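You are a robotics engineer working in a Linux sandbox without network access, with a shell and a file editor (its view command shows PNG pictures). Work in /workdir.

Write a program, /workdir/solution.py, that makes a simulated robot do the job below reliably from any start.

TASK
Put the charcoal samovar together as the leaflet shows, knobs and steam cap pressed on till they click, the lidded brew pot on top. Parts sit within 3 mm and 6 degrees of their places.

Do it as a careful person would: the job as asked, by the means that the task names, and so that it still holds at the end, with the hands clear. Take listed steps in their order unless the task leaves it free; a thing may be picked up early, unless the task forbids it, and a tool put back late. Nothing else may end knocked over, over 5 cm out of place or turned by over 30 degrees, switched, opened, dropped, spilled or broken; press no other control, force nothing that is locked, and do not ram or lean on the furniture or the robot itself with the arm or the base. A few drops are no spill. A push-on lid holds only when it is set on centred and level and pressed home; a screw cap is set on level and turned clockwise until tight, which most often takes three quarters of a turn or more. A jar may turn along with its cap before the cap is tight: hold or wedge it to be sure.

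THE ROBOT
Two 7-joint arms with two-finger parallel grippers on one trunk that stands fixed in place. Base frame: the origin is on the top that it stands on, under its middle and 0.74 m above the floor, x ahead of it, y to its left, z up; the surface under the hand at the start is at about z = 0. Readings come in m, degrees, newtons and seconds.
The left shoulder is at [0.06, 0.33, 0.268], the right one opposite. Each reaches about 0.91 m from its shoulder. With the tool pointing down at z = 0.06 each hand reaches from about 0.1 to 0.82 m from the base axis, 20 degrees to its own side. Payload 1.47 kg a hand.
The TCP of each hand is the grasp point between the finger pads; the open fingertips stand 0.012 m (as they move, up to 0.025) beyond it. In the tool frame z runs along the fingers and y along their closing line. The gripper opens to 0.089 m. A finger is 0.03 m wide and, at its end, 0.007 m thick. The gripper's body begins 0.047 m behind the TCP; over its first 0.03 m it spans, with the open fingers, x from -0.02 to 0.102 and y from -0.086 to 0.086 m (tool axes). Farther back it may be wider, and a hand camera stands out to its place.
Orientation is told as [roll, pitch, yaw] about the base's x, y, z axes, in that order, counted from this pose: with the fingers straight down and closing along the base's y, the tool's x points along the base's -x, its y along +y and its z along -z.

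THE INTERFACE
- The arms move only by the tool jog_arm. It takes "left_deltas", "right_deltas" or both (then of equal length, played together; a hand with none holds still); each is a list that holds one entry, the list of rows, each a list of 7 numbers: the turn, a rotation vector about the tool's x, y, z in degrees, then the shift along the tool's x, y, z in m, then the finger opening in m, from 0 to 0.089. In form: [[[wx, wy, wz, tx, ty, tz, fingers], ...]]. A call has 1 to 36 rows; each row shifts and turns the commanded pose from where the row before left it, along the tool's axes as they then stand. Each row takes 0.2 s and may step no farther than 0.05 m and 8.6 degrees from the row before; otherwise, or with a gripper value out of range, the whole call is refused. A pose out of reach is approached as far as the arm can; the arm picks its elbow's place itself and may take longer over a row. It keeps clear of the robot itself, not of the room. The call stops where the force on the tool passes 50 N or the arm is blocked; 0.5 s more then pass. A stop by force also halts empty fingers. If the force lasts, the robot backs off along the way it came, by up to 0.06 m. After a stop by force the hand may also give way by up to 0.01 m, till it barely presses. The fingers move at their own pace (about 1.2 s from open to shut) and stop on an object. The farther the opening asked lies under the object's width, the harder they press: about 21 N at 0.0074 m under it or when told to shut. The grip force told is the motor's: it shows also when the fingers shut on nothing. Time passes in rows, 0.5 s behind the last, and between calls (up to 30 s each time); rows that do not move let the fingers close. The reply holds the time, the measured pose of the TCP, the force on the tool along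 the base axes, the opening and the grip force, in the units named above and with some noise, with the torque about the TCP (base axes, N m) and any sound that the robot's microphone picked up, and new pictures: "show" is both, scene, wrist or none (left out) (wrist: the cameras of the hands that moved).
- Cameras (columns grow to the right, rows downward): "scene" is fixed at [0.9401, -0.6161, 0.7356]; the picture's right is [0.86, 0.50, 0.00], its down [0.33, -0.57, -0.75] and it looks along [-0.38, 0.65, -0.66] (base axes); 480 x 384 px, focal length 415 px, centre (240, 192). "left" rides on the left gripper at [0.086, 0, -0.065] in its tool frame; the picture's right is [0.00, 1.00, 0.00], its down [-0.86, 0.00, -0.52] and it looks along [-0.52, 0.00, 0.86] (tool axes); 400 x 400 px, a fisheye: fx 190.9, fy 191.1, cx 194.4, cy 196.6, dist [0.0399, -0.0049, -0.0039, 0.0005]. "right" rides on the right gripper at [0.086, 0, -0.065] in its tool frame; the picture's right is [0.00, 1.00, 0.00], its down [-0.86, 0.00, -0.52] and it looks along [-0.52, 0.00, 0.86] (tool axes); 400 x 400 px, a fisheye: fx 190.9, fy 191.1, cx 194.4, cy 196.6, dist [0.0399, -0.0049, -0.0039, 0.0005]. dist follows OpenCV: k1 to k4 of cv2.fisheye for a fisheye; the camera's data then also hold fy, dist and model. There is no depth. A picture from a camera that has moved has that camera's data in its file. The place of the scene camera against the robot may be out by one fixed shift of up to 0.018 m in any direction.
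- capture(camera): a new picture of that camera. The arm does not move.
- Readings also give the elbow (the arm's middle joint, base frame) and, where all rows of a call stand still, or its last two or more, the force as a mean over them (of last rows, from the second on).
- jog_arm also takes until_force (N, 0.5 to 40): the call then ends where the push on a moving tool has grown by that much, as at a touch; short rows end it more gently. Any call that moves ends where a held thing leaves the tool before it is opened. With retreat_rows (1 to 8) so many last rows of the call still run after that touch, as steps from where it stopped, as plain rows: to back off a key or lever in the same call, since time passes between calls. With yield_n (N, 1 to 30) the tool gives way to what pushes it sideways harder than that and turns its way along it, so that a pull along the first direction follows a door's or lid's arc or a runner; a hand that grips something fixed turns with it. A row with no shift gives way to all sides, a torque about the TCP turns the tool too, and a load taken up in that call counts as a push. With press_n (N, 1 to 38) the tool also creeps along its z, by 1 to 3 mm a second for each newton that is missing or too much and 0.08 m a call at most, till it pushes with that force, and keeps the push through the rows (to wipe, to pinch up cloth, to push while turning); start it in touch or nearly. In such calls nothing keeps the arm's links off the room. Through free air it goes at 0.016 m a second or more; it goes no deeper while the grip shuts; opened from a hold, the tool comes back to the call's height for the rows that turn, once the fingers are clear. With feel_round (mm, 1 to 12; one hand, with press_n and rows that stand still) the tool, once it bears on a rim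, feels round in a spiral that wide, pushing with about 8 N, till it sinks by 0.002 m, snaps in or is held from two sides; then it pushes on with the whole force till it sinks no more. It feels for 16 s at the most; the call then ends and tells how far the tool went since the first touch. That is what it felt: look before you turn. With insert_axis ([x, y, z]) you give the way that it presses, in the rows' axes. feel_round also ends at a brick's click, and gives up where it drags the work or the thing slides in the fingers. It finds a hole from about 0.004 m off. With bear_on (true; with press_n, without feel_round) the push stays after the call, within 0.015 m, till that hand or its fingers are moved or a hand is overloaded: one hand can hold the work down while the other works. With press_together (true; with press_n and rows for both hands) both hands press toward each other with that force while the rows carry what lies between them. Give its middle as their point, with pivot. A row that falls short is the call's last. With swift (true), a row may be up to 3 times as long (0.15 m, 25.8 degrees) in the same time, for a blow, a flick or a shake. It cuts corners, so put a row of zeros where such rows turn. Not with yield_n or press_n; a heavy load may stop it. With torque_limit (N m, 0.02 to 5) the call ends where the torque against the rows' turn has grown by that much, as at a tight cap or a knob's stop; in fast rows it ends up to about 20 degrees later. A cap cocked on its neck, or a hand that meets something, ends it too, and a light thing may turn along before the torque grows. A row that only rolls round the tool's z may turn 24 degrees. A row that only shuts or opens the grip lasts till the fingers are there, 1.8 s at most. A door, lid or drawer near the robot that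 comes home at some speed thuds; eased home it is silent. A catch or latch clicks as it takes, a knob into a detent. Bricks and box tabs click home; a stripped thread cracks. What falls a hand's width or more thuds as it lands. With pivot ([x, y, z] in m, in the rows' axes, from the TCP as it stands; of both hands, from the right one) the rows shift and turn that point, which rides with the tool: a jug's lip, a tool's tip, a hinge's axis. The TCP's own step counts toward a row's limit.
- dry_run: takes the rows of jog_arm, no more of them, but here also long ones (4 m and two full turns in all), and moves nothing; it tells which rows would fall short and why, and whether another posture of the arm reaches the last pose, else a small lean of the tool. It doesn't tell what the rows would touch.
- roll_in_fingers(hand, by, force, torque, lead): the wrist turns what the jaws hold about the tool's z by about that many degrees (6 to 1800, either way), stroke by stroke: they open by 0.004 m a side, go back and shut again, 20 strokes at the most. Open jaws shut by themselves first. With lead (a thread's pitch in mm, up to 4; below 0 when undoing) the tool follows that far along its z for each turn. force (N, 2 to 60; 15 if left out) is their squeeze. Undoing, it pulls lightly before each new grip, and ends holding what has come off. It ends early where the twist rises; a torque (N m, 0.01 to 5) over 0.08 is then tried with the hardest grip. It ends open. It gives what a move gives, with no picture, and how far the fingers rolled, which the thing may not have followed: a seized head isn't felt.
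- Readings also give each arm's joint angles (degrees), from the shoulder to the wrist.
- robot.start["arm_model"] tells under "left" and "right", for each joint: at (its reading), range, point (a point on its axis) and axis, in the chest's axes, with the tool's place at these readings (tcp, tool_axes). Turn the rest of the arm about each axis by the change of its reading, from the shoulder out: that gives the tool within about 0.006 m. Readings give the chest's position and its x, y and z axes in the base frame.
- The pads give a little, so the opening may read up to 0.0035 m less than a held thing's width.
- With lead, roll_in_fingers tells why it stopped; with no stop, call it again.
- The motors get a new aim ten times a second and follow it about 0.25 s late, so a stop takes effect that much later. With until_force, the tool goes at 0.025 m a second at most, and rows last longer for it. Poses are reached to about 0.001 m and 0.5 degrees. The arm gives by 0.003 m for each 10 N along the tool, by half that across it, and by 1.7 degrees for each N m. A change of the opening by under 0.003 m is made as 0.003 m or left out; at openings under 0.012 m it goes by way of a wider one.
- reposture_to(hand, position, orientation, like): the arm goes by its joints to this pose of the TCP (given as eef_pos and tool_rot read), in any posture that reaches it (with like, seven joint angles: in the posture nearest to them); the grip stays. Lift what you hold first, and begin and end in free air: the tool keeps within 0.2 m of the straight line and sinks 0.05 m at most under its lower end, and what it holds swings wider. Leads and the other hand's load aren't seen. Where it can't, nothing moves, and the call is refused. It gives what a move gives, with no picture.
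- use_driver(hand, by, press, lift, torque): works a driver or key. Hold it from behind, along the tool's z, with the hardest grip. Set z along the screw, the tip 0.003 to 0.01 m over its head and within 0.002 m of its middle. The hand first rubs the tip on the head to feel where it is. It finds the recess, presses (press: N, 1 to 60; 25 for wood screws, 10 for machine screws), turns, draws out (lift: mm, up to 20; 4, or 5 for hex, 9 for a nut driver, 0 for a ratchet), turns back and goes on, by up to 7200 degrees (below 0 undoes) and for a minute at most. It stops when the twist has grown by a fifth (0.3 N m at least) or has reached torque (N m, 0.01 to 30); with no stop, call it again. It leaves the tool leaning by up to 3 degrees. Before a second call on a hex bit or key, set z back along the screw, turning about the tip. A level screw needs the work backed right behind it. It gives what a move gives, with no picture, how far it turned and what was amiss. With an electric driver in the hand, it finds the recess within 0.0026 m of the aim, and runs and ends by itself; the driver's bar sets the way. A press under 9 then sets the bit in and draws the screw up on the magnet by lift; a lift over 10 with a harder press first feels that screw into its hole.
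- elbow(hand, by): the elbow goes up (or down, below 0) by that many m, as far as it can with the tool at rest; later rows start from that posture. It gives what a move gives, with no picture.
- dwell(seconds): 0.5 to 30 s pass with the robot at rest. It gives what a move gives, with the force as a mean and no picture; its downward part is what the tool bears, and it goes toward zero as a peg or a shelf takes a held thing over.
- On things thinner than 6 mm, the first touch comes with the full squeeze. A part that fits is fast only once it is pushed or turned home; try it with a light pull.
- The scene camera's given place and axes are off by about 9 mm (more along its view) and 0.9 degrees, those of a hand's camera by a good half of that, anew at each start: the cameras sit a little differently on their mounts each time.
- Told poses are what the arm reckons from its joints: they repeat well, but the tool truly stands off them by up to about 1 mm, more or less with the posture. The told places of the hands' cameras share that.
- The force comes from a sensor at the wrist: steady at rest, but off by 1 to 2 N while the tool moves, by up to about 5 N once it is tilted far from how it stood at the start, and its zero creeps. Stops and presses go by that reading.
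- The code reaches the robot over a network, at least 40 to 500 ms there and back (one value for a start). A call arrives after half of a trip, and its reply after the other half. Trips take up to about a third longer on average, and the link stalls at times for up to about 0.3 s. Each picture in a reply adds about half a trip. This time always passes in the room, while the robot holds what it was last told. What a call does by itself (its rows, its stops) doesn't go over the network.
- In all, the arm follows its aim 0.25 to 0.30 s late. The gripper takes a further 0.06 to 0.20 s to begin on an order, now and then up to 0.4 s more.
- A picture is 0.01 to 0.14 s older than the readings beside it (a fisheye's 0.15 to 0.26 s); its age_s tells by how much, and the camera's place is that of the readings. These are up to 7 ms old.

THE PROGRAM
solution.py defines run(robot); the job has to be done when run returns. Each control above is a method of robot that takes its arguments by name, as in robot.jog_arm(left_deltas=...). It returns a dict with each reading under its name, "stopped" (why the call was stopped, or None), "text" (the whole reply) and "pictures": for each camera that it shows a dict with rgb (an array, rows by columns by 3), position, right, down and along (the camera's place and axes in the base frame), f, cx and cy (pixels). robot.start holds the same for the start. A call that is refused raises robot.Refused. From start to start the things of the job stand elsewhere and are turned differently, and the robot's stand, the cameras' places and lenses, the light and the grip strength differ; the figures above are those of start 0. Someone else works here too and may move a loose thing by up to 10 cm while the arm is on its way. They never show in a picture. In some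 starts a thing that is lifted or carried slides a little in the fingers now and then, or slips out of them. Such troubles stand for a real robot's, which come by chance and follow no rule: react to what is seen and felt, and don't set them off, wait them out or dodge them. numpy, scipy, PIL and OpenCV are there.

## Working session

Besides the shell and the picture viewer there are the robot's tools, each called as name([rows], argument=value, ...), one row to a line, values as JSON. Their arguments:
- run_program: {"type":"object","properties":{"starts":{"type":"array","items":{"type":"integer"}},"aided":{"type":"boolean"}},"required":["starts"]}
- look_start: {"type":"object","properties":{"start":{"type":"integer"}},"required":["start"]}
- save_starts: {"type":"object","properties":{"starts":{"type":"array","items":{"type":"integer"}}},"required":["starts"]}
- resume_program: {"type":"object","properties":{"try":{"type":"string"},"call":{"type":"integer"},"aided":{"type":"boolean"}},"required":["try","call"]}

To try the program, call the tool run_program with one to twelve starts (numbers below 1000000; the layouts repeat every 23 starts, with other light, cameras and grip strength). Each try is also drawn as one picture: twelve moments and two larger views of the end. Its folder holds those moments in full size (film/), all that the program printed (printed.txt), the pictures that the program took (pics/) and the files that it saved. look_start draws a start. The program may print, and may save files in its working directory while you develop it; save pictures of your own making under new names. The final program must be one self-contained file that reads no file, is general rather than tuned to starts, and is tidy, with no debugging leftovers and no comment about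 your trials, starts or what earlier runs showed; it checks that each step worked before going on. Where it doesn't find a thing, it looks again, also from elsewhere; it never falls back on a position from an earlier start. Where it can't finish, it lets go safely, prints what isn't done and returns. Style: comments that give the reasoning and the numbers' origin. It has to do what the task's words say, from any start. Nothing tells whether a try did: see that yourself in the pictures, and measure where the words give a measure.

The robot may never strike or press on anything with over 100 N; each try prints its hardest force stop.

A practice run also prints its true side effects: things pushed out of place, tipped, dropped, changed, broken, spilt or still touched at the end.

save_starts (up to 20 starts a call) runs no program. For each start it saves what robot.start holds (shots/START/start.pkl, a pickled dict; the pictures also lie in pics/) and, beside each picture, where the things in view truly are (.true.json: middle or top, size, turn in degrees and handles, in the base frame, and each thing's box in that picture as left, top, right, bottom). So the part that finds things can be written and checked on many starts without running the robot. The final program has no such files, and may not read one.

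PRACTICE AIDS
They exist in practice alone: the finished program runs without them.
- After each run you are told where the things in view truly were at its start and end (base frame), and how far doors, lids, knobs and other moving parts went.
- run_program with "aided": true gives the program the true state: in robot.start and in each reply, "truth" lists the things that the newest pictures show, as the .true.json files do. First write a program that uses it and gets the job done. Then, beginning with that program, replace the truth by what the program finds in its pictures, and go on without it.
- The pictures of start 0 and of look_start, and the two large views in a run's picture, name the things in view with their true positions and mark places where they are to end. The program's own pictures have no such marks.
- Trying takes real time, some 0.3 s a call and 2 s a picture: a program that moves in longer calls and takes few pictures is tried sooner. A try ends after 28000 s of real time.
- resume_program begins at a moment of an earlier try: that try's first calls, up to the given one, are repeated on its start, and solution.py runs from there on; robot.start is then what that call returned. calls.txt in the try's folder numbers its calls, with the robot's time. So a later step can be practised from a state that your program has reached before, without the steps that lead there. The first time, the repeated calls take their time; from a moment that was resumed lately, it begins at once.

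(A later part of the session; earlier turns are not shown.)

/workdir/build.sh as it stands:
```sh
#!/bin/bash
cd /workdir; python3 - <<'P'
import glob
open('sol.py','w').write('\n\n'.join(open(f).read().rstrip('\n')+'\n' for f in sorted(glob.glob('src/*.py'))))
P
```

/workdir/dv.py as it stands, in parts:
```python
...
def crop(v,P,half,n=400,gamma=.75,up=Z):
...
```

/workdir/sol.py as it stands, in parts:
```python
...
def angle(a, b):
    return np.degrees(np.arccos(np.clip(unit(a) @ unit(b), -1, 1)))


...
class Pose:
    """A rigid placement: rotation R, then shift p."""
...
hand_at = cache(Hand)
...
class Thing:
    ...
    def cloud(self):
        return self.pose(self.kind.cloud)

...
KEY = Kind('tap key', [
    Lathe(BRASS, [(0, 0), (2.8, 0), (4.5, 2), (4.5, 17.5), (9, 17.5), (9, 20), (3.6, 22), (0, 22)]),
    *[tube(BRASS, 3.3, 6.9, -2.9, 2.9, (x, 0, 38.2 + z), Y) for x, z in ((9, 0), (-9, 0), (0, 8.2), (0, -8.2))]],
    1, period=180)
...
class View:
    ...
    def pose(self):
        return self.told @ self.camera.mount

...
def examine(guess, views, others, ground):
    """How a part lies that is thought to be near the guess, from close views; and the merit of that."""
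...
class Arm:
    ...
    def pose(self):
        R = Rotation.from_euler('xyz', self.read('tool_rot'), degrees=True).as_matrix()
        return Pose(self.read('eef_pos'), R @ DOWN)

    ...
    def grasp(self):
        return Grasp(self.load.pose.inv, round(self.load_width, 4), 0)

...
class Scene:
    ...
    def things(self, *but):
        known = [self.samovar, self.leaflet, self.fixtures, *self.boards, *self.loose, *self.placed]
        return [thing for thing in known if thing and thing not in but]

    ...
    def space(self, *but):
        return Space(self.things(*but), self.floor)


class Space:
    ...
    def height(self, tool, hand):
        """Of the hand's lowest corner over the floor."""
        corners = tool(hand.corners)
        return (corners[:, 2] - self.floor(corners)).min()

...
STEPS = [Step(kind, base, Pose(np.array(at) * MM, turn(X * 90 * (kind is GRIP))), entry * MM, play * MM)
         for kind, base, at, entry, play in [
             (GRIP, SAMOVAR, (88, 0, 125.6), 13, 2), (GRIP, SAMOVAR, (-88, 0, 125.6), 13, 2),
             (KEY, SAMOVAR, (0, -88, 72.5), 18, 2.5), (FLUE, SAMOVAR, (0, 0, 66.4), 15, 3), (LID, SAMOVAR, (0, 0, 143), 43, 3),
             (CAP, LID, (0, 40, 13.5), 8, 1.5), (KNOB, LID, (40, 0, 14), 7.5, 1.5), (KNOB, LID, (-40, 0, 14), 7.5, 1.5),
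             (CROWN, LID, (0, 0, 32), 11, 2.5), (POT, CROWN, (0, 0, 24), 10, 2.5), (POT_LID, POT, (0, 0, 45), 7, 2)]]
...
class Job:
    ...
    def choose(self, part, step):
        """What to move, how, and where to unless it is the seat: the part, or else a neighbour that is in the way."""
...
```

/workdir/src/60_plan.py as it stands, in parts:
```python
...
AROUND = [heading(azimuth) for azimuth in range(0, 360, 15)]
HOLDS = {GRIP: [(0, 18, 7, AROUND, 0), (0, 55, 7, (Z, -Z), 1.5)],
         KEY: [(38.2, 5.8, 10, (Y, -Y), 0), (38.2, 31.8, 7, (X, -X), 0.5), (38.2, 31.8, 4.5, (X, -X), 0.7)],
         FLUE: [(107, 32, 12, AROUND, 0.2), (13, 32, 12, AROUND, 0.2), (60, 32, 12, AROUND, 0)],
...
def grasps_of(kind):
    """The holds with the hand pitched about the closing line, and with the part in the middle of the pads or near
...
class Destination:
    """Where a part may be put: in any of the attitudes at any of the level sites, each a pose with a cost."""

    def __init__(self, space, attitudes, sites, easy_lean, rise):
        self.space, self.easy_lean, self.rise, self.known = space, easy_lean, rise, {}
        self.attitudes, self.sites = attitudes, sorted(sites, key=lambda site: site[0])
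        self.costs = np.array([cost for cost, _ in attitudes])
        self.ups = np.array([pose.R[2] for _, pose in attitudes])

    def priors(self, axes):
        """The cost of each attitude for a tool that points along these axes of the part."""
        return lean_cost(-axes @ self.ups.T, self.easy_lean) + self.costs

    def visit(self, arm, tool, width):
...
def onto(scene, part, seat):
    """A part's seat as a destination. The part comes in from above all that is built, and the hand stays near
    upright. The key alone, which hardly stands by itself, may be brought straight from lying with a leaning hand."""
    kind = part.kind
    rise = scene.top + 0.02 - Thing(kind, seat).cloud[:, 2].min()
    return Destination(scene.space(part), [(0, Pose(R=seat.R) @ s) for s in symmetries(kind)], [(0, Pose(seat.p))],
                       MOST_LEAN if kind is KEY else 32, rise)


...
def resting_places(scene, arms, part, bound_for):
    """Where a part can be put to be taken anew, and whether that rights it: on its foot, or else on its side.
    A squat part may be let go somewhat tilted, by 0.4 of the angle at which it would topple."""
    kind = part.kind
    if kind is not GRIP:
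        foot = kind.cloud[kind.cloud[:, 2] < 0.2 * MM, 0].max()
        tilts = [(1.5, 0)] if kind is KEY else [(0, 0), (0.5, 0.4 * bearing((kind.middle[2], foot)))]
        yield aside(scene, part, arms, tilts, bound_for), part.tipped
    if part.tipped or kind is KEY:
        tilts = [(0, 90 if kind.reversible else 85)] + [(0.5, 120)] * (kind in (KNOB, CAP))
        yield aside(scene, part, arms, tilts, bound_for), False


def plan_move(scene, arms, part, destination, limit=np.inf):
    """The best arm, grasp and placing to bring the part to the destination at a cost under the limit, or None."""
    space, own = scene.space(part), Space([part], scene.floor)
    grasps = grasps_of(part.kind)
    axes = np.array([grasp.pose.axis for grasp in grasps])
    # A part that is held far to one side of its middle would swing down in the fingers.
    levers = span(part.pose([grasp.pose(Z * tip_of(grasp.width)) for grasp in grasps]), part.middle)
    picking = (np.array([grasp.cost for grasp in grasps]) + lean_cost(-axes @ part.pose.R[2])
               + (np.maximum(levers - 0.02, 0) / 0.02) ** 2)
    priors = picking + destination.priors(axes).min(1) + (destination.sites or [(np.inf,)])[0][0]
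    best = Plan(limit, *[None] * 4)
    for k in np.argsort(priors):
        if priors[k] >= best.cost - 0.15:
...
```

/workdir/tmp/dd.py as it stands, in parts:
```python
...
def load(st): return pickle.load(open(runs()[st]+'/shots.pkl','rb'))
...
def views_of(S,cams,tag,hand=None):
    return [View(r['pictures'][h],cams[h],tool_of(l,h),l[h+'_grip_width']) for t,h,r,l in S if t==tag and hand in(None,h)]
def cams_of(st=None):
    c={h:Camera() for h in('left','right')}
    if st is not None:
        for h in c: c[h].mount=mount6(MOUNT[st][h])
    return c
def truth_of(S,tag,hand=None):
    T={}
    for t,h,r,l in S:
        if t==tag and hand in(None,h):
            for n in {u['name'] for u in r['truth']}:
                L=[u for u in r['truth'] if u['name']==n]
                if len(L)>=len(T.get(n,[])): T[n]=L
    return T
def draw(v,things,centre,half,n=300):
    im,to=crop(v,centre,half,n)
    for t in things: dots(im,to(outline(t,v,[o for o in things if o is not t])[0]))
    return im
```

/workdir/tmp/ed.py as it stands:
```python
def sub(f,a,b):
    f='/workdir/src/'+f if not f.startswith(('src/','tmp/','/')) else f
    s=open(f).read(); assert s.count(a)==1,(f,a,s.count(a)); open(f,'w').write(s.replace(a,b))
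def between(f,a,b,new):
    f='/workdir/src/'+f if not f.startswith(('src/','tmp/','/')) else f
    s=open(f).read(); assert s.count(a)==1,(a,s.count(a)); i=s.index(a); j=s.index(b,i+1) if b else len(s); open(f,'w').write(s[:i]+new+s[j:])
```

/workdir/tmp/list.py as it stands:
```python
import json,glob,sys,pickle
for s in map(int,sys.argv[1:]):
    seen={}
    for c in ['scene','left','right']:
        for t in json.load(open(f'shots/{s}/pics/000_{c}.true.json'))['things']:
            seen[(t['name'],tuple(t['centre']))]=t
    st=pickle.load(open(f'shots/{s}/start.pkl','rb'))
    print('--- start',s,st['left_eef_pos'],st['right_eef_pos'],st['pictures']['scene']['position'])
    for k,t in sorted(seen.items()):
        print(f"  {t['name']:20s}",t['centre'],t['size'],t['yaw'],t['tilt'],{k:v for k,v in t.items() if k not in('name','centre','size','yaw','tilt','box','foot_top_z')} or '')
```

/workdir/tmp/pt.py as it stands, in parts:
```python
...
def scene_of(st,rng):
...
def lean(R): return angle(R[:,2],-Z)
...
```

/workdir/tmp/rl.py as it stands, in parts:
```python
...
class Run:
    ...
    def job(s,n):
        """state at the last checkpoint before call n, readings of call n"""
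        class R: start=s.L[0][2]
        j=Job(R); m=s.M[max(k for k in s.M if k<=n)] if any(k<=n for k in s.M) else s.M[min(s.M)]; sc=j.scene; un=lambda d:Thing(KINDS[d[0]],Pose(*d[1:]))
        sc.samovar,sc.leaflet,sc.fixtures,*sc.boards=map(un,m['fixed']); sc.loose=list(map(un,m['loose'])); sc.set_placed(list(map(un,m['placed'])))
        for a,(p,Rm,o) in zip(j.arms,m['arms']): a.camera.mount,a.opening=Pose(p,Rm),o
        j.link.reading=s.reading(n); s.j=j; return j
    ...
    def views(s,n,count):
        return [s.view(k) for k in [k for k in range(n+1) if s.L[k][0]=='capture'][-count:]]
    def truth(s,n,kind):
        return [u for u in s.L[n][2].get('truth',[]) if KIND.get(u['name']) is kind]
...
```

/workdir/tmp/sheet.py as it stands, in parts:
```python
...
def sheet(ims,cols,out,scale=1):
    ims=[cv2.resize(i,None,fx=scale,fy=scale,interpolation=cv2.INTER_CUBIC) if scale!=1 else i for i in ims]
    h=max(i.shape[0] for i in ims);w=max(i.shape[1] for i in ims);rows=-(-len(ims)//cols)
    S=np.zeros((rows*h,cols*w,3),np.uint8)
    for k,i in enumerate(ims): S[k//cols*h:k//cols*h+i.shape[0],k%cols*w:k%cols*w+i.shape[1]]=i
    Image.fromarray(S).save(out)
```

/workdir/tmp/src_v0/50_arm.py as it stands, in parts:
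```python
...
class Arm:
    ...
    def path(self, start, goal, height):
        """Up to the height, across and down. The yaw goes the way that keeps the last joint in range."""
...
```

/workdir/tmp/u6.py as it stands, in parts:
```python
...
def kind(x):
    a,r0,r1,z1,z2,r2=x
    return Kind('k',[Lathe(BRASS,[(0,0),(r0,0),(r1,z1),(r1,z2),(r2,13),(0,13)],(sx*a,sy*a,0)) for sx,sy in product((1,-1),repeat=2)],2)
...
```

```bash
cd /workdir && cat src/45_find.py; sed -n 108,127p src/55_scene.py; cat tmp/dd.py | head -80
```

```text
# ---------------------------------------------------------------- finding the things

def level(shift, twist):
    """The leeway of a thing that stands upright at a known height."""
    return np.array([shift, shift, 0, 0, 0, twist], float)


def loose(shift, twist):
    return np.array([shift] * 3 + [twist] * 3, float)


def find_standing(kind, evidence, low, high, step, yaws):
    """The best place for a thing that stands on the table, from a grid of places and the yaws."""
    spots = at_height(lattice(low, high, step).reshape(-1, 2), kind.middle[2])
    middles = np.repeat(spots, len(yaws), 0)
    turns = np.tile([turn(Z * yaw) for yaw in yaws], (len(spots), 1, 1))
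    return climb(kind, middles, turns, evidence, level(0.6 * step, 6 * (len(yaws) > 1)), keep=1)[0]


def spun(thing, yaw):
    """The thing turned about its own axis."""
    return Thing(thing.kind, thing.pose @ Pose(R=turn(Z * yaw)))


def find_samovar(kind, views, others, near, calibrate=False):
    """The samovar, as far as it is built, within a good 10 cm of a place. With calibrate, the mounts of the cameras
    are corrected on it. The round body comes first, since the thin forks can't be matched till all else is right."""
    evidence = [Evidence(view, others) for view in views]
    body = find_standing(BODY if calibrate else kind, evidence, near[:2] - 0.12, near[:2] + 0.13, 0.02, [0])
    body = fit(Thing(BODY, body.pose), views, others, level(0.02, 0), (16, 12, 10, 8, 6, 5, 4, 3), calibrate=calibrate)
    evidence = [Evidence(view, others, body.middle, kind.radius) for view in views]
    samovar = max((spun(Thing(kind, body.pose), yaw) for yaw in range(0, 360, 2)), key=lambda s: match(s, evidence))
    return fit(samovar, views, others, level(0.005, 3), (5, 4, 3, 2, 2, 1.5, 1.5), calibrate=calibrate)


def find_leaflet(evidence, others):
    """It stands between the arms and faces away from the robot."""
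    leaflet = find_standing(LEAFLET, evidence, (0.12, -0.2), (0.36, 0.2), 0.04, range(60, 121, 15))
    # Its printed frame makes rival edges, so the fit is begun from several places.
    views = [e.view for e in evidence]
    fits = [fit(Thing(LEAFLET, leaflet.pose.nudged(np.array([x, y, 0, 0, 0, yaw]))), views, others, level(0.03, 8),
                (12, 8, 5, 3, 2)) for x, y, yaw in ((0, 0, 0), (0.01, 0.02, 4), (0.01, -0.02, -4))]
    return max(fits, key=lambda thing: support(thing, views, others)[0])


def find_boards(evidence, others):
    """Wood on wood shows by its edges alone: the pictures are laid flat on the table, and on either side of
    the robot the rectangle with the clearest four sides is a board."""
    cell, views, boards = 0.002, [e.view for e in evidence], []
    for side in (-1, 1):
        corner = np.array([0.52 - 0.32, side * 0.27 - 0.32])
        points = at_height(lattice(corner, corner + 0.639, cell), BOARD_TOP * MM)
        slopes, count = 0, 0
        for e in evidence:
            seen = ndimage.binary_erosion(e.read(e.pose.inv(points), WOOD)[1], iterations=2)[..., None]
            flat = tones(sample(e.view.image, e.view.project(points)))
            slopes, count = slopes + np.stack(np.gradient(flat, axis=(1, 0))) * seen, count + seen
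        slopes = np.clip(slopes / (count + 0.5), -0.06, 0.06).astype(np.float32)
        size, best = slopes.shape[1:3], (-1, None)
        half = np.round(np.array(BOARD_HALF) * MM / cell).astype(int)
        for yaw in np.arange(0, 180, 1.5):
            warp = cv2.getRotationMatrix2D((size[1] / 2, size[0] / 2), yaw, 1)
            score = 0
            for k, normal in enumerate(turn(Z * yaw).T[:2]):
                across = cv2.warpAffine(np.float32(normal[0] * slopes[0] + normal[1] * slopes[1]), warp, size)
                window = (1, 2 * half[1]) if k == 0 else (2 * half[0], 1)
                clear = np.linalg.norm(cv2.blur(across, window, borderType=cv2.BORDER_CONSTANT), axis=2) ** 0.5
                score = score + np.roll(clear, half[k], 1 - k) + np.roll(clear, -half[k], 1 - k)
            score[:half[1]] = score[-half[1]:] = score[:, :half[0]] = score[:, -half[0]:] = 0
            row, column = np.unravel_index(score.argmax(), size)
            spot = corner + cell * cv2.invertAffineTransform(warp) @ (column, row, 1)
            best = max(best, (score.max(), Pose([*spot, 0], turn(Z * yaw))), key=lambda b: b[0])
        boards.append(fit(Thing(BOARD, best[1]), views, others, level(0.003, 1), (3, 2)))
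    return boards


def find_fixtures(boards, views, others):
    """The holders and rails are on one of the boards, one way round or the other."""
    guesses = [spun(Thing(FIXTURES, board.pose), yaw) for board in boards for yaw in (0, 180)]
    return max(guesses, key=lambda guess: support(guess, views, others)[0])


def rest_turns(kind):
    """Ways in which a part may be turned to start a search from: upright, upside down and lying."""
    tips = [np.eye(3)] + [turn(X * 180)] * (not kind.reversible)
    turns = [tip @ turn(Z * yaw) for tip in tips for yaw in range(0, kind.period or 1, 20)]
    return np.array(turns + [turn(Z * yaw) @ turn(X * 90) @ turn(Z * roll)
                             for yaw in range(0, 180 if kind.reversible else 360, 20)
                             for roll in range(0, kind.period or 1, 45)])


def search(kind, spot, evidence, shift, ground):
    """The ways in which a part may lie near the spot, by colour, the best first."""
    turns = rest_turns(kind)
    spots = spot + shift * np.array([(0, 0, 0), X, Y, -X, -Y])
    return climb(kind, np.repeat(spots, len(turns), 0), np.tile(turns, (len(spots), 1, 1)), evidence,
                 loose(shift, 14), ground)


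def sightings(kind, evidence, ground, count):
    """The places where most pictures agree on the part's colour, at the heights where its middle can be."""
    cell, found = 0.004, []
    material = np.bincount(kind.dots[1], kind.dots[2].sum(0)).argmax()
    standing = kind.high[2] - kind.middle[2]
    for height in {round(min(kind.high[1], standing), 2), round(standing, 2)}:
        points = at_height(lattice(*FIELD, cell), height)
        points[..., 2] += ground(points)
        odds, seen = np.sum([e.read(e.pose.inv(points).astype(np.float32), material) for e in evidence], 0)
        # A patch of the part's own size counts, a wider field of its colour does not.
        votes, size = np.maximum(odds + 0.5 * seen, 0) / (seen + 3), min(kind.high[1], 0.025) / cell
        votes = ndimage.gaussian_filter(votes, 0.5 * size) - ndimage.gaussian_filter(votes, 2.5 * size)
        peaks = (votes == ndimage.maximum_filter(votes, 7)) & (votes > 0.05)
        found += zip(votes[peaks], points[peaks])
    best = []
    for vote, point in sorted(found, key=lambda f: -f[0]):
        if len(best) < count and all(span(point, other) > 0.015 for _, other in best):
            best.append((vote, point))
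    return best


def merit(thing, evidence, others):
    """How well the pictures bear the thing out, by its edges and its colours: over 0.4 if it is there."""
    return support(thing, [e.view for e in evidence], others)[0] * np.clip(match(thing, evidence)[1] / 0.3, 0, 1)


def find_part(kind, evidence, others, ground, ruled_out=(), least=0.4):
    """The part at the best of its sightings, or None. A true find is worth about 1, a false one up to 0.7."""
    best, most = None, least
    for vote, spot in sightings(kind, evidence, ground, 6 + len(ruled_out)):
        if any(span(spot, other) < 0.012 for other in ruled_out):
            continue
        near = [e for e in evidence if e.view.shows(e.view.project(spot))]
        part = search(kind, spot, near, 0.002 + 0.2 * kind.radius, ground)[0]
        if match(part, near)[1] > 0.1:
            part = fit(part, [e.view for e in near], others, loose(0.003, 8), (3, 2, 1.5))
            if (value := merit(part, near, others) + 0.5 * vote) > most:
                best, most = part, value
        if most > 0.95:
            break
    return best


def turned_about_middle(thing, R):
    return Thing(thing.kind, thing.pose.nudged(np.r_[0, 0, 0, turn_of(R)], thing.kind.middle))


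def difference(thing, pose):
    """How far (m) and by how many degrees the thing is off a pose, its symmetries allowed for."""
    kind, R = thing.kind, pose.R.T @ thing.pose.R
    tilt = angle(R[:, 2], Z)
    if kind.period:
        tilt = min(np.linalg.norm(turn_of(R @ turn(Z * yaw))) for yaw in range(0, 360, kind.period))
    return np.linalg.norm(thing.middle - pose(kind.middle)), min(tilt, 180 - tilt) if kind.reversible else tilt


def with_pins_found(lid, views, others):
    """The lid turned so that its pins and vent, brass on brass and too small for colour, lie on edges."""
    yaws = np.arange(0, 360, 2)
    shares = [support(spun(Thing(PINS, lid.pose), yaw), views, others + [lid])[0] for yaw in yaws]
    return spun(lid, yaws[np.argmax(shares)])


def let_down(part, ground):
    """A part that is nearly on the ground rests on it."""
    gap = (part.cloud[:, 2] - ground(part.cloud)).min()
    return Thing(part.kind, part.pose.shifted(-Z * gap * (abs(gap) < 0.0025)))


def examine(guess, views, others, ground):
    """How a part lies that is thought to be near the guess, from close views; and the merit of that."""
    kind = guess.kind
    evidence = [Evidence(view, others, guess.middle, 1.5 * kind.radius + 0.015) for view in views]
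    finds = search(kind, guess.middle, evidence, 0.002 + 0.2 * kind.radius, None if guess.aloft else ground)
    # Colour hardly tells one end from the other, and of the chunky knobs and cap not even where the axis is.
    options = finds + [turned_about_middle(found, turn(found.pose.R[:, 1] * 180)) for found in finds]
    if kind in (KNOB, CAP):
        options += [turned_about_middle(finds[0], R @ finds[0].pose.R.T) for R in rest_turns(kind)]
    guesses = []
    for option in options:
        if all(difference(option, other.pose)[1] > 25 for other in guesses):
            guesses.append(option)
    if kind is POT:
        guesses.append(spun(guesses[0], 180))

    def worth(thing):
        return support(thing, views, others)[0] + 0.5 * match(thing, evidence)[1]

    part = max((fit(start, views, others, loose(0.003, 10), (5, 4, 3, 2, 1.5)) for start in guesses + [guess]), key=worth)
    if kind is LID:
        part = fit(with_pins_found(part, views, others), views, others, loose(0.001, 2), (2, 1.5))
    # One that is nearly on end stands exactly so, unless that fits clearly worse.
    end = Z * np.sign(part.pose.axis[2])
    upright = turned_about_middle(part, swing(part.pose.axis, end)) if angle(part.pose.axis, end) < 10 else part
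    part, upright = (fit(let_down(option, ground), views, others, level(0.002, 3), (2, 1.5)) for option in (part, upright))
    part = upright if worth(upright) > worth(part) - 0.04 else part
    # A round part is counted as turned so that its y axis is level, which gives it a level closing line.
    return part if kind.period else spun(part, bearing(part.pose.R[2])), merit(part, evidence, others)


def find_load(held, view, others, lifted):
    """Where a part sits in the fingers, and the support for that. One picture tells little of its distance, so all
    but one way of shifting must be known. The pads fix it along the closing line. Till it is lifted, the ground fixes
    its height. After that it can only sink and swing, which is believed if it fits clearly better than staying put."""
    tool, pivot = view.tool, held.pose.inv(view.tool(Z * 0.015))
    line = tool.R[:, 1]
    forward = unit(np.cross(line, Z))
    axes = np.column_stack([forward, line, np.cross(forward, line)])
    spin = 3 * (held.kind.period == 360)
    if not lifted:
        part = fit(held, [view], others, np.array([2 * MM, 0.3 * MM, 0.2 * MM, 0.5, 1, spin]), axes=axes, pivot=pivot)
        return part, support(part, [view], others)[0]
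    options = [(held, support(held, [view], others)[0])]
    for sink, twist in product((0, 0.005), (0, -9, 9)):
        slid = Thing(held.kind, held.pose.nudged(np.r_[-sink * axes[:, 2], twist * line], pivot))
        part = fit(slid, [view], others, np.array([0.5 * MM, 0.3 * MM, 2.5 * MM, 0.5, 4, spin]), axes=axes, pivot=pivot)
        share, length = support(part, [view], others)
        options.append((part, share - (1.3 + 0.7 * bool(sink or twist)) / np.sqrt(length + 1)))
    return max(options, key=lambda option: option[1])
                q[3] - 30, 172 - q[3], q[5] - 14, 150 - q[5], 110 - abs(q[4]), 168 - abs(q[6]) - abs(q[4]) / 2,
                self.link_room(arm.chain, q) / MM, 220 + arm.chain.side * tool.p[1] / MM])
            self.strains[key] = np.inf if margins.min() < 0 else (np.maximum(1 - margins / 25, 0) ** 2).sum()
        return self.strains[key]

    def access(self, tool, width, rise, clearances):
        """The cost of the narrow places for a hand that carries a part straight up or down by rise, and that
        comes or goes along its fingers, opened by one of the clearances; and the best opening."""
        carrying = self.room(tool, hand_at(width), np.arange(0, rise + MM, 0.0125)[:, None] * Z)
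        best = np.inf, None
        for k, clearance in enumerate(clearances):
            opening = min(width + clearance, WIDE)
            room = self.room(tool, hand_at(opening), np.linspace(0, -HOVER, 4)[:, None] * tool.axis, carrying)
            # Under 3 mm, the errors of sight and a slight slide in the fingers begin to add up to a touch.
            cost = (1 - room / self.EASY) ** 2 + 2 * max(1 - room / 0.003, 0) + 0.3 * k
            if room > 0.001 and cost < best[0]:
                best = cost, opening
            if room == carrying:
                break
        return best
"""dataset access on top of sol kinds"""
from dv import *
import glob,re
def runs(): return {int(re.search(r'start(\d+)',d).group(1)):d for d in sorted(glob.glob('/workdir/runs/01[12]_start*'))}
def load(st): return pickle.load(open(runs()[st]+'/shots.pkl','rb'))
MOUNT=pickle.load(open('/workdir/tmp/mounts.pkl','rb'))
KIND={'ring lid':LID,'samovar crown':CROWN,'brew pot lid':POT_LID,'little brew pot':POT,'wooden grip':GRIP,'copper flue':FLUE,'steam cap':CAP,'black lid knob':KNOB,'tap key':KEY,'charcoal samovar':SAMOVAR,'samovar leaflet':LEAFLET,'polishing board':BOARD,'drying board':BOARD}
def tool_of(l,h): return Pose(l[h+'_eef_pos'],Rotation.from_euler('xyz',l[h+'_tool_rot'],degrees=True).as_matrix()@DOWN)
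def tpose(t):
    R=turn(Z*t['yaw'])
    if t['name']=='wooden grip': return Pose(t['centre'],R@turn(X*90))
    if t['name']=='charcoal samovar': return Pose([*t['centre'][:2],0],R)@Pose([0,.0284,0])
    P=Pose([*t['centre'][:2],round(t['centre'][2]-t['size'][2]/2,2 if t['centre'][2]<.075 else 4)],R)
    return P
def views_of(S,cams,tag,hand=None):
    return [View(r['pictures'][h],cams[h],tool_of(l,h),l[h+'_grip_width']) for t,h,r,l in S if t==tag and hand in(None,h)]
def cams_of(st=None):
    c={h:Camera() for h in('left','right')}
    if st is not None:
        for h in c: c[h].mount=mount6(MOUNT[st][h])
    return c
def truth_of(S,tag,hand=None):
    T={}
    for t,h,r,l in S:
        if t==tag and hand in(None,h):
            for n in {u['name'] for u in r['truth']}:
                L=[u for u in r['truth'] if u['name']==n]
                if len(L)>=len(T.get(n,[])): T[n]=L
    return T
def draw(v,things,centre,half,n=300):
    im,to=crop(v,centre,half,n)
    for t in things: dots(im,to(outline(t,v,[o for o in things if o is not t])[0]))
    return im
```

```bash
cd /workdir && cat > tmp/k1.py <<'EOF'
from rl import *
r=Run('018'); j=r.job(706); sc=j.scene
key=next(p for p in sc.loose if p.kind is KEY)
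V=r.views(706,3)
k,val=examine(key,V,sc.things(key),sc.ground); key.pose=k.pose
print(val,key.pose.p*1e3,'\n',key.pose.R, angle(key.pose.axis,Z))
print([ (t.kind.name,(t.middle*1e3).round()) for t in sc.things()])
print('bow',key.pose([0,0,.0382])*1e3,'stem',key.pose([0,0,.009])*1e3,'collar',key.pose([0,0,.019])*1e3, 'min z',key.cloud[:,2].min())
print(r.truth(706,KEY))
pickle.dump((key.pose.p,key.pose.R),open('tmp/key7.pkl','wb'))
ims=[]
for v in V: ims+=[crop(v,key.middle,.06,330)[0]]
for v in V: ims+=[draw(v,[key],key.middle,.06,330)]
sheet(ims,3,'tmp/a.png')
EOF
./py tmp/k1.py; for s in 2 7; do ./py tmp/list.py $s | grep -i key; done
```

```text
0.6220997926427878 [ 698.57 -290.88   14.48] 
 [[-0.26  0.29  0.92]
 [ 0.96 -0.02  0.28]
 [ 0.1   0.96 -0.27]] 105.90839579297504
[('samovar', array([526., -47.,  75.])), ('leaflet', array([201., -41., 133.])), ('holders and rails', array([ 541., -315.,   19.])), ('board', array([ 541., -315.,    5.])), ('board', array([543., 247.,   5.])), ('ring lid', array([398., 326.,  23.])), ('flue', array([ 437., -428.,   69.])), ('brew pot', array([538., 179.,  37.])), ('crown', array([550., 315.,  28.])), ('pot lid', array([656., 190.,  24.])), ('tap key', array([ 723., -284.,    7.])), ('lid knob', array([ 495., -241.,   20.])), ('lid knob', array([ 680., -434.,   20.])), ('steam cap', array([ 440., -309.,   18.])), ('wooden grip', array([ 463., -109.,  126.])), ('wooden grip', array([589.,  15., 126.]))]
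bow [ 733.76 -280.33    4.01] stem [ 706.86 -288.4    12.01] collar [ 716.08 -285.64    9.27] min z -0.003020703471368069
[{'name': 'tap key', 'centre': [0.723, -0.284, 0.007], 'size': [0.032, 0.018, 0.053], 'yaw': -74.0, 'tilt': 106, 'foot_top_z': [-0.01, 0.024]}]
  tap key              [0.522, -0.111, 0.022] [0.032, 0.018, 0.053] 110.0 67 
  tap key              [0.723, -0.284, 0.007] [0.032, 0.018, 0.053] -74.0 106 
```

View /workdir/tmp/a.png

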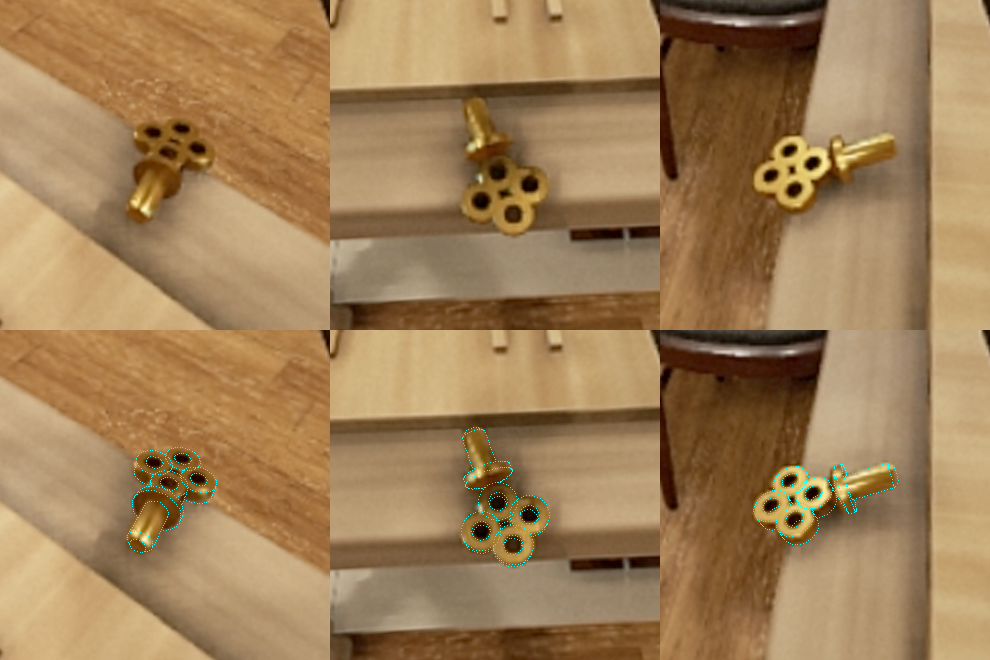

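```bash
cd /workdir && for s in $(seq 0 22); do echo -n "$s: "; ./py tmp/list.py $s | grep -E "charcoal|tap key" | sort -u | tr '\n' ' '; echo; done
```

```text
0:   charcoal samovar     [0.453, 0.02, 0.075] [0.192, 0.173, 0.15] -123.0 0    tap key              [0.574, -0.394, 0.037] [0.032, 0.018, 0.053] 97.0 0  
1:   charcoal samovar     [0.576, -0.044, 0.075] [0.192, 0.173, 0.15] -124.0 0    tap key              [0.503, -0.394, 0.037] [0.032, 0.018, 0.053] 67.0 0  
2:   charcoal samovar     [0.592, 0.059, 0.075] [0.192, 0.173, 0.15] 159.0 0    tap key              [0.522, -0.111, 0.022] [0.032, 0.018, 0.053] 110.0 67  
3:   charcoal samovar     [0.631, -0.026, 0.075] [0.192, 0.173, 0.15] 144.0 0    tap key              [0.656, -0.414, 0.037] [0.032, 0.018, 0.053] 5.0 0  
4:   charcoal samovar     [0.586, 0.071, 0.075] [0.192, 0.173, 0.15] 94.0 0    tap key              [0.476, -0.104, 0.037] [0.032, 0.018, 0.053] 148.0 0  
5:   charcoal samovar     [0.56, 0.062, 0.075] [0.192, 0.173, 0.15] -21.0 0    tap key              [0.628, -0.342, 0.037] [0.032, 0.018, 0.053] -152.0 0  
6:   charcoal samovar     [0.558, -0.053, 0.075] [0.192, 0.173, 0.15] -29.0 0    tap key              [0.624, -0.221, 0.037] [0.032, 0.018, 0.053] 176.0 0  
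7:   charcoal samovar     [0.505, -0.033, 0.075] [0.192, 0.173, 0.15] -133.0 0    tap key              [0.723, -0.284, 0.007] [0.032, 0.018, 0.053] -74.0 106  
8:   charcoal samovar     [0.588, 0.018, 0.075] [0.192, 0.173, 0.15] -94.0 0    tap key              [0.401, -0.276, 0.037] [0.032, 0.018, 0.053] -14.0 0  
9:   charcoal samovar     [0.586, -0.033, 0.075] [0.192, 0.173, 0.15] -99.0 0    tap key              [0.441, -0.237, 0.037] [0.032, 0.018, 0.053] 116.0 0  
10:   charcoal samovar     [0.499, -0.103, 0.075] [0.192, 0.173, 0.15] -15.0 0    tap key              [0.63, -0.296, 0.037] [0.032, 0.018, 0.053] -110.0 0  
11:   charcoal samovar     [0.525, 0.039, 0.075] [0.192, 0.173, 0.15] 90.0 0    tap key              [0.44, -0.193, 0.037] [0.032, 0.018, 0.053] -9.0 0  
12:   charcoal samovar     [0.509, 0.06, 0.075] [0.192, 0.173, 0.15] 30.0 0    tap key              [0.668, -0.262, 0.037] [0.032, 0.018, 0.053] -53.0 0  
13:   charcoal samovar     [0.648, -0.05, 0.075] [0.192, 0.173, 0.15] -2.0 0    tap key              [0.637, -0.324, 0.037] [0.032, 0.018, 0.053] 69.0 0  
14:   charcoal samovar     [0.521, -0.04, 0.075] [0.192, 0.173, 0.15] -54.0 0    tap key              [0.669, -0.287, 0.037] [0.032, 0.018, 0.053] -49.0 0  
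15:   charcoal samovar     [0.616, -0.033, 0.075] [0.192, 0.173, 0.15] -19.0 0    tap key              [0.568, -0.272, 0.037] [0.032, 0.018, 0.053] -34.0 0  
16:   charcoal samovar     [0.544, -0.084, 0.075] [0.192, 0.173, 0.15] -81.0 0    tap key              [0.571, -0.409, 0.037] [0.032, 0.018, 0.053] -31.0 0  
17:   charcoal samovar     [0.481, 0.043, 0.075] [0.192, 0.173, 0.15] -168.0 0    tap key              [0.623, -0.213, 0.037] [0.032, 0.018, 0.053] 75.0 0  
18:   charcoal samovar     [0.539, 0.007, 0.075] [0.192, 0.173, 0.15] -55.0 0    tap key              [0.47, -0.262, 0.037] [0.032, 0.018, 0.053] -115.0 0  
19:   charcoal samovar     [0.619, 0.05, 0.075] [0.192, 0.173, 0.15] 99.0 0    tap key              [0.451, -0.197, 0.037] [0.032, 0.018, 0.053] 82.0 0  
20:   charcoal samovar     [0.52, -0.015, 0.075] [0.192, 0.173, 0.15] -84.0 0    tap key              [0.511, -0.242, 0.037] [0.032, 0.018, 0.053] -78.0 0  
21:   charcoal samovar     [0.518, -0.051, 0.075] [0.192, 0.173, 0.15] 100.0 0    tap key              [0.519, -0.284, 0.037] [0.032, 0.018, 0.053] 82.0 0  
22:   charcoal samovar     [0.443, -0.052, 0.075] [0.192, 0.173, 0.15] -83.0 0    tap key              [0.695, -0.219, 0.027] [0.032, 0.018, 0.053] 169.0 0  
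```

```bash
cd /workdir && cat > tmp/k2.py <<'EOF'
from dd import *
S=load(2); cams=cams_of(2); V=views_of(S,cams,'close tap key'); T=truth_of(S,'close tap key'); u=T['tap key'][0]; print(u)
sheet([crop(v,np.array(u['centre']),.06,330)[0] for v in V],3,'tmp/a.png')
EOF
./py tmp/k2.py
```

```text
{'name': 'tap key', 'centre': [0.522, -0.111, 0.022], 'size': [0.032, 0.018, 0.053], 'yaw': 110.0, 'tilt': 67, 'foot_top_z': [-0.005, 0.048]}
```

View /workdir/tmp/a.png

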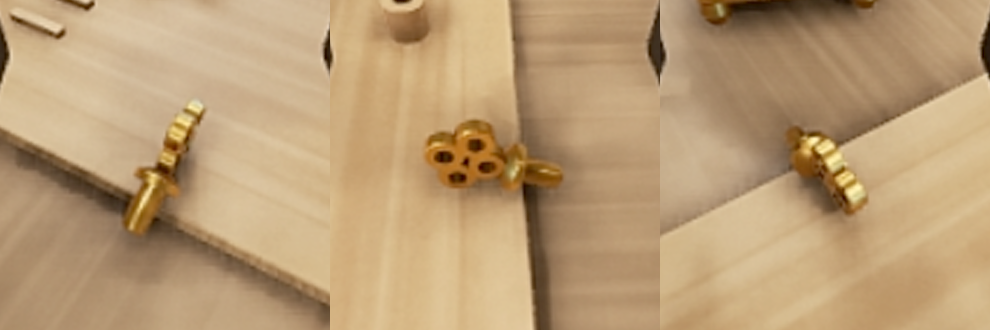

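```bash
cd /workdir && cat > tmp/e1.py <<'EOF'
import sys; sys.path.insert(0,'tmp')
from ed import *
f='src/60_plan.py'
sub(f,"""         KEY: [(38.2, 5.8, 10, (Y, -Y), 0), (38.2, 31.8, 7, (X, -X), 0.5), (38.2, 31.8, 4.5, (X, -X), 0.7)],""",
"""         KEY: [(38.2, 5.8, 10, (Y, -Y), 0), (38.2, 31.8, 7, (X, -X), 0.5), (38.2, 31.8, 4.5, (X, -X), 0.7),
               (18.75, 18, 6, AROUND, 1)],""")
sub(f,'''    """Where a part may be put: in any of the attitudes at any of the level sites, each a pose with a cost."""

    def __init__(self, space, attitudes, sites, easy_lean, rise):
        self.space, self.easy_lean, self.rise, self.known = space, easy_lean, rise, {}''',
'''    """Where a part may be put: in any of the attitudes at any of the level sites, each a pose with a cost.
    by_ends tells whether it may be held by its ends for that."""

    def __init__(self, space, attitudes, sites, easy_lean, rise, by_ends=True):
        self.space, self.easy_lean, self.rise, self.by_ends, self.known = space, easy_lean, rise, by_ends, {}''')
sub(f,'''    upright. The key alone, which hardly stands by itself, may be brought straight from lying with a leaning hand."""''',
'''    upright. The key alone, which hardly stands by itself, may be brought straight from lying with a leaning hand.
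    Fingers on a part's ends would land on the seat: even a grip is only 2 mm longer than its forks at each end."""''')
sub(f,"""MOST_LEAN if kind is KEY else 32, rise)""","""MOST_LEAN if kind is KEY else 32, rise, by_ends=False)""")
sub(f,"""    grasps = grasps_of(part.kind)
""","""    grasps = [grasp for grasp in grasps_of(part.kind) if destination.by_ends or abs(grasp.pose.R[2, 1]) < 0.5]
""")
sub(f,"""tilts = [(0, 90 if kind.reversible else 85)] +""","""tilts = [(0, 90 if kind.reversible else 100 if kind is KEY else 85)] +""")
EOF
python3 tmp/e1.py && ./build.sh && cat > tmp/k3.py <<'EOF'
from pt import *
from rl import Run
r=Run('018'); j=r.job(706); sc=j.scene
key=next(p for p in sc.loose if p.kind is KEY); key.pose=Pose(*pickle.load(open('tmp/key7.pkl','rb')))
step=STEPS[2]
def show(j,key):
  for k in range(4):
    t=time.time()
    part,plan,dest=j.choose(key,step); pick=part.pose@plan.grasp.pose; put=plan.placing.pose@plan.grasp.pose
    print(part.kind.name,'aside' if dest else 'seat',plan.arm.name,'%.2f'%plan.cost,'w',plan.grasp.width,'g%.2f'%plan.grasp.cost,'lean %.0f %.0f'%(lean(pick.R),lean(put.R)),'tilt %.0f'%angle(plan.placing.pose.axis,Z),'roll %.0f'%(90-angle(plan.placing.pose.R[:,0],Z)),plan.placing.pose.p,'h %.1f'%(j.scene.space().height(pick,hand_at(plan.grasp.width))*1e3),'%.0fs'%(time.time()-t))
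    part.pose=plan.placing.pose
    if not dest: break
show(j,key)
S=load(2); cams=cams_of(2); V=views_of(S,cams,'close tap key'); sc=scene_of(2,np.random.default_rng(0)); key=next(p for p in sc.loose if p.kind is KEY)
k,val=examine(key,V,sc.things(key),sc.ground); key.pose=k.pose; print(val,key.pose.R,key.middle,angle(key.pose.axis,Z)); pickle.dump((key.pose.p,key.pose.R),open('tmp/key2.pkl','wb'))
j.scene=sc; show(j,key)
EOF
./py tmp/k3.py
```

```text
tap key aside right 1.79 w 0.018000000000000002 g1.21 lean 8 0 tilt 100 roll 0 [ 0.55 -0.35  0.02] h 2.6 1s
tap key seat right 2.96 w 0.0318 g1.44 lean 50 50 tilt 0 roll 0 [0.46 0.02 0.07] h 1.3 1s
0.5891798914945047 [[-0.12 -0.99 -0.04]
 [ 0.39 -0.01 -0.92]
 [ 0.91 -0.13  0.39]] [ 0.52 -0.11  0.02] 66.89330202264759
tap key aside right 5.58 w 0.0058 g0.25 lean 28 40 tilt 0 roll 0 [ 0.5  -0.18  0.01] h 3.8 3s
tap key seat left 0.50 w 0.0318 g0.50 lean 0 0 tilt 0 roll 0 [0.61 0.11 0.07] h 31.2 0s
```

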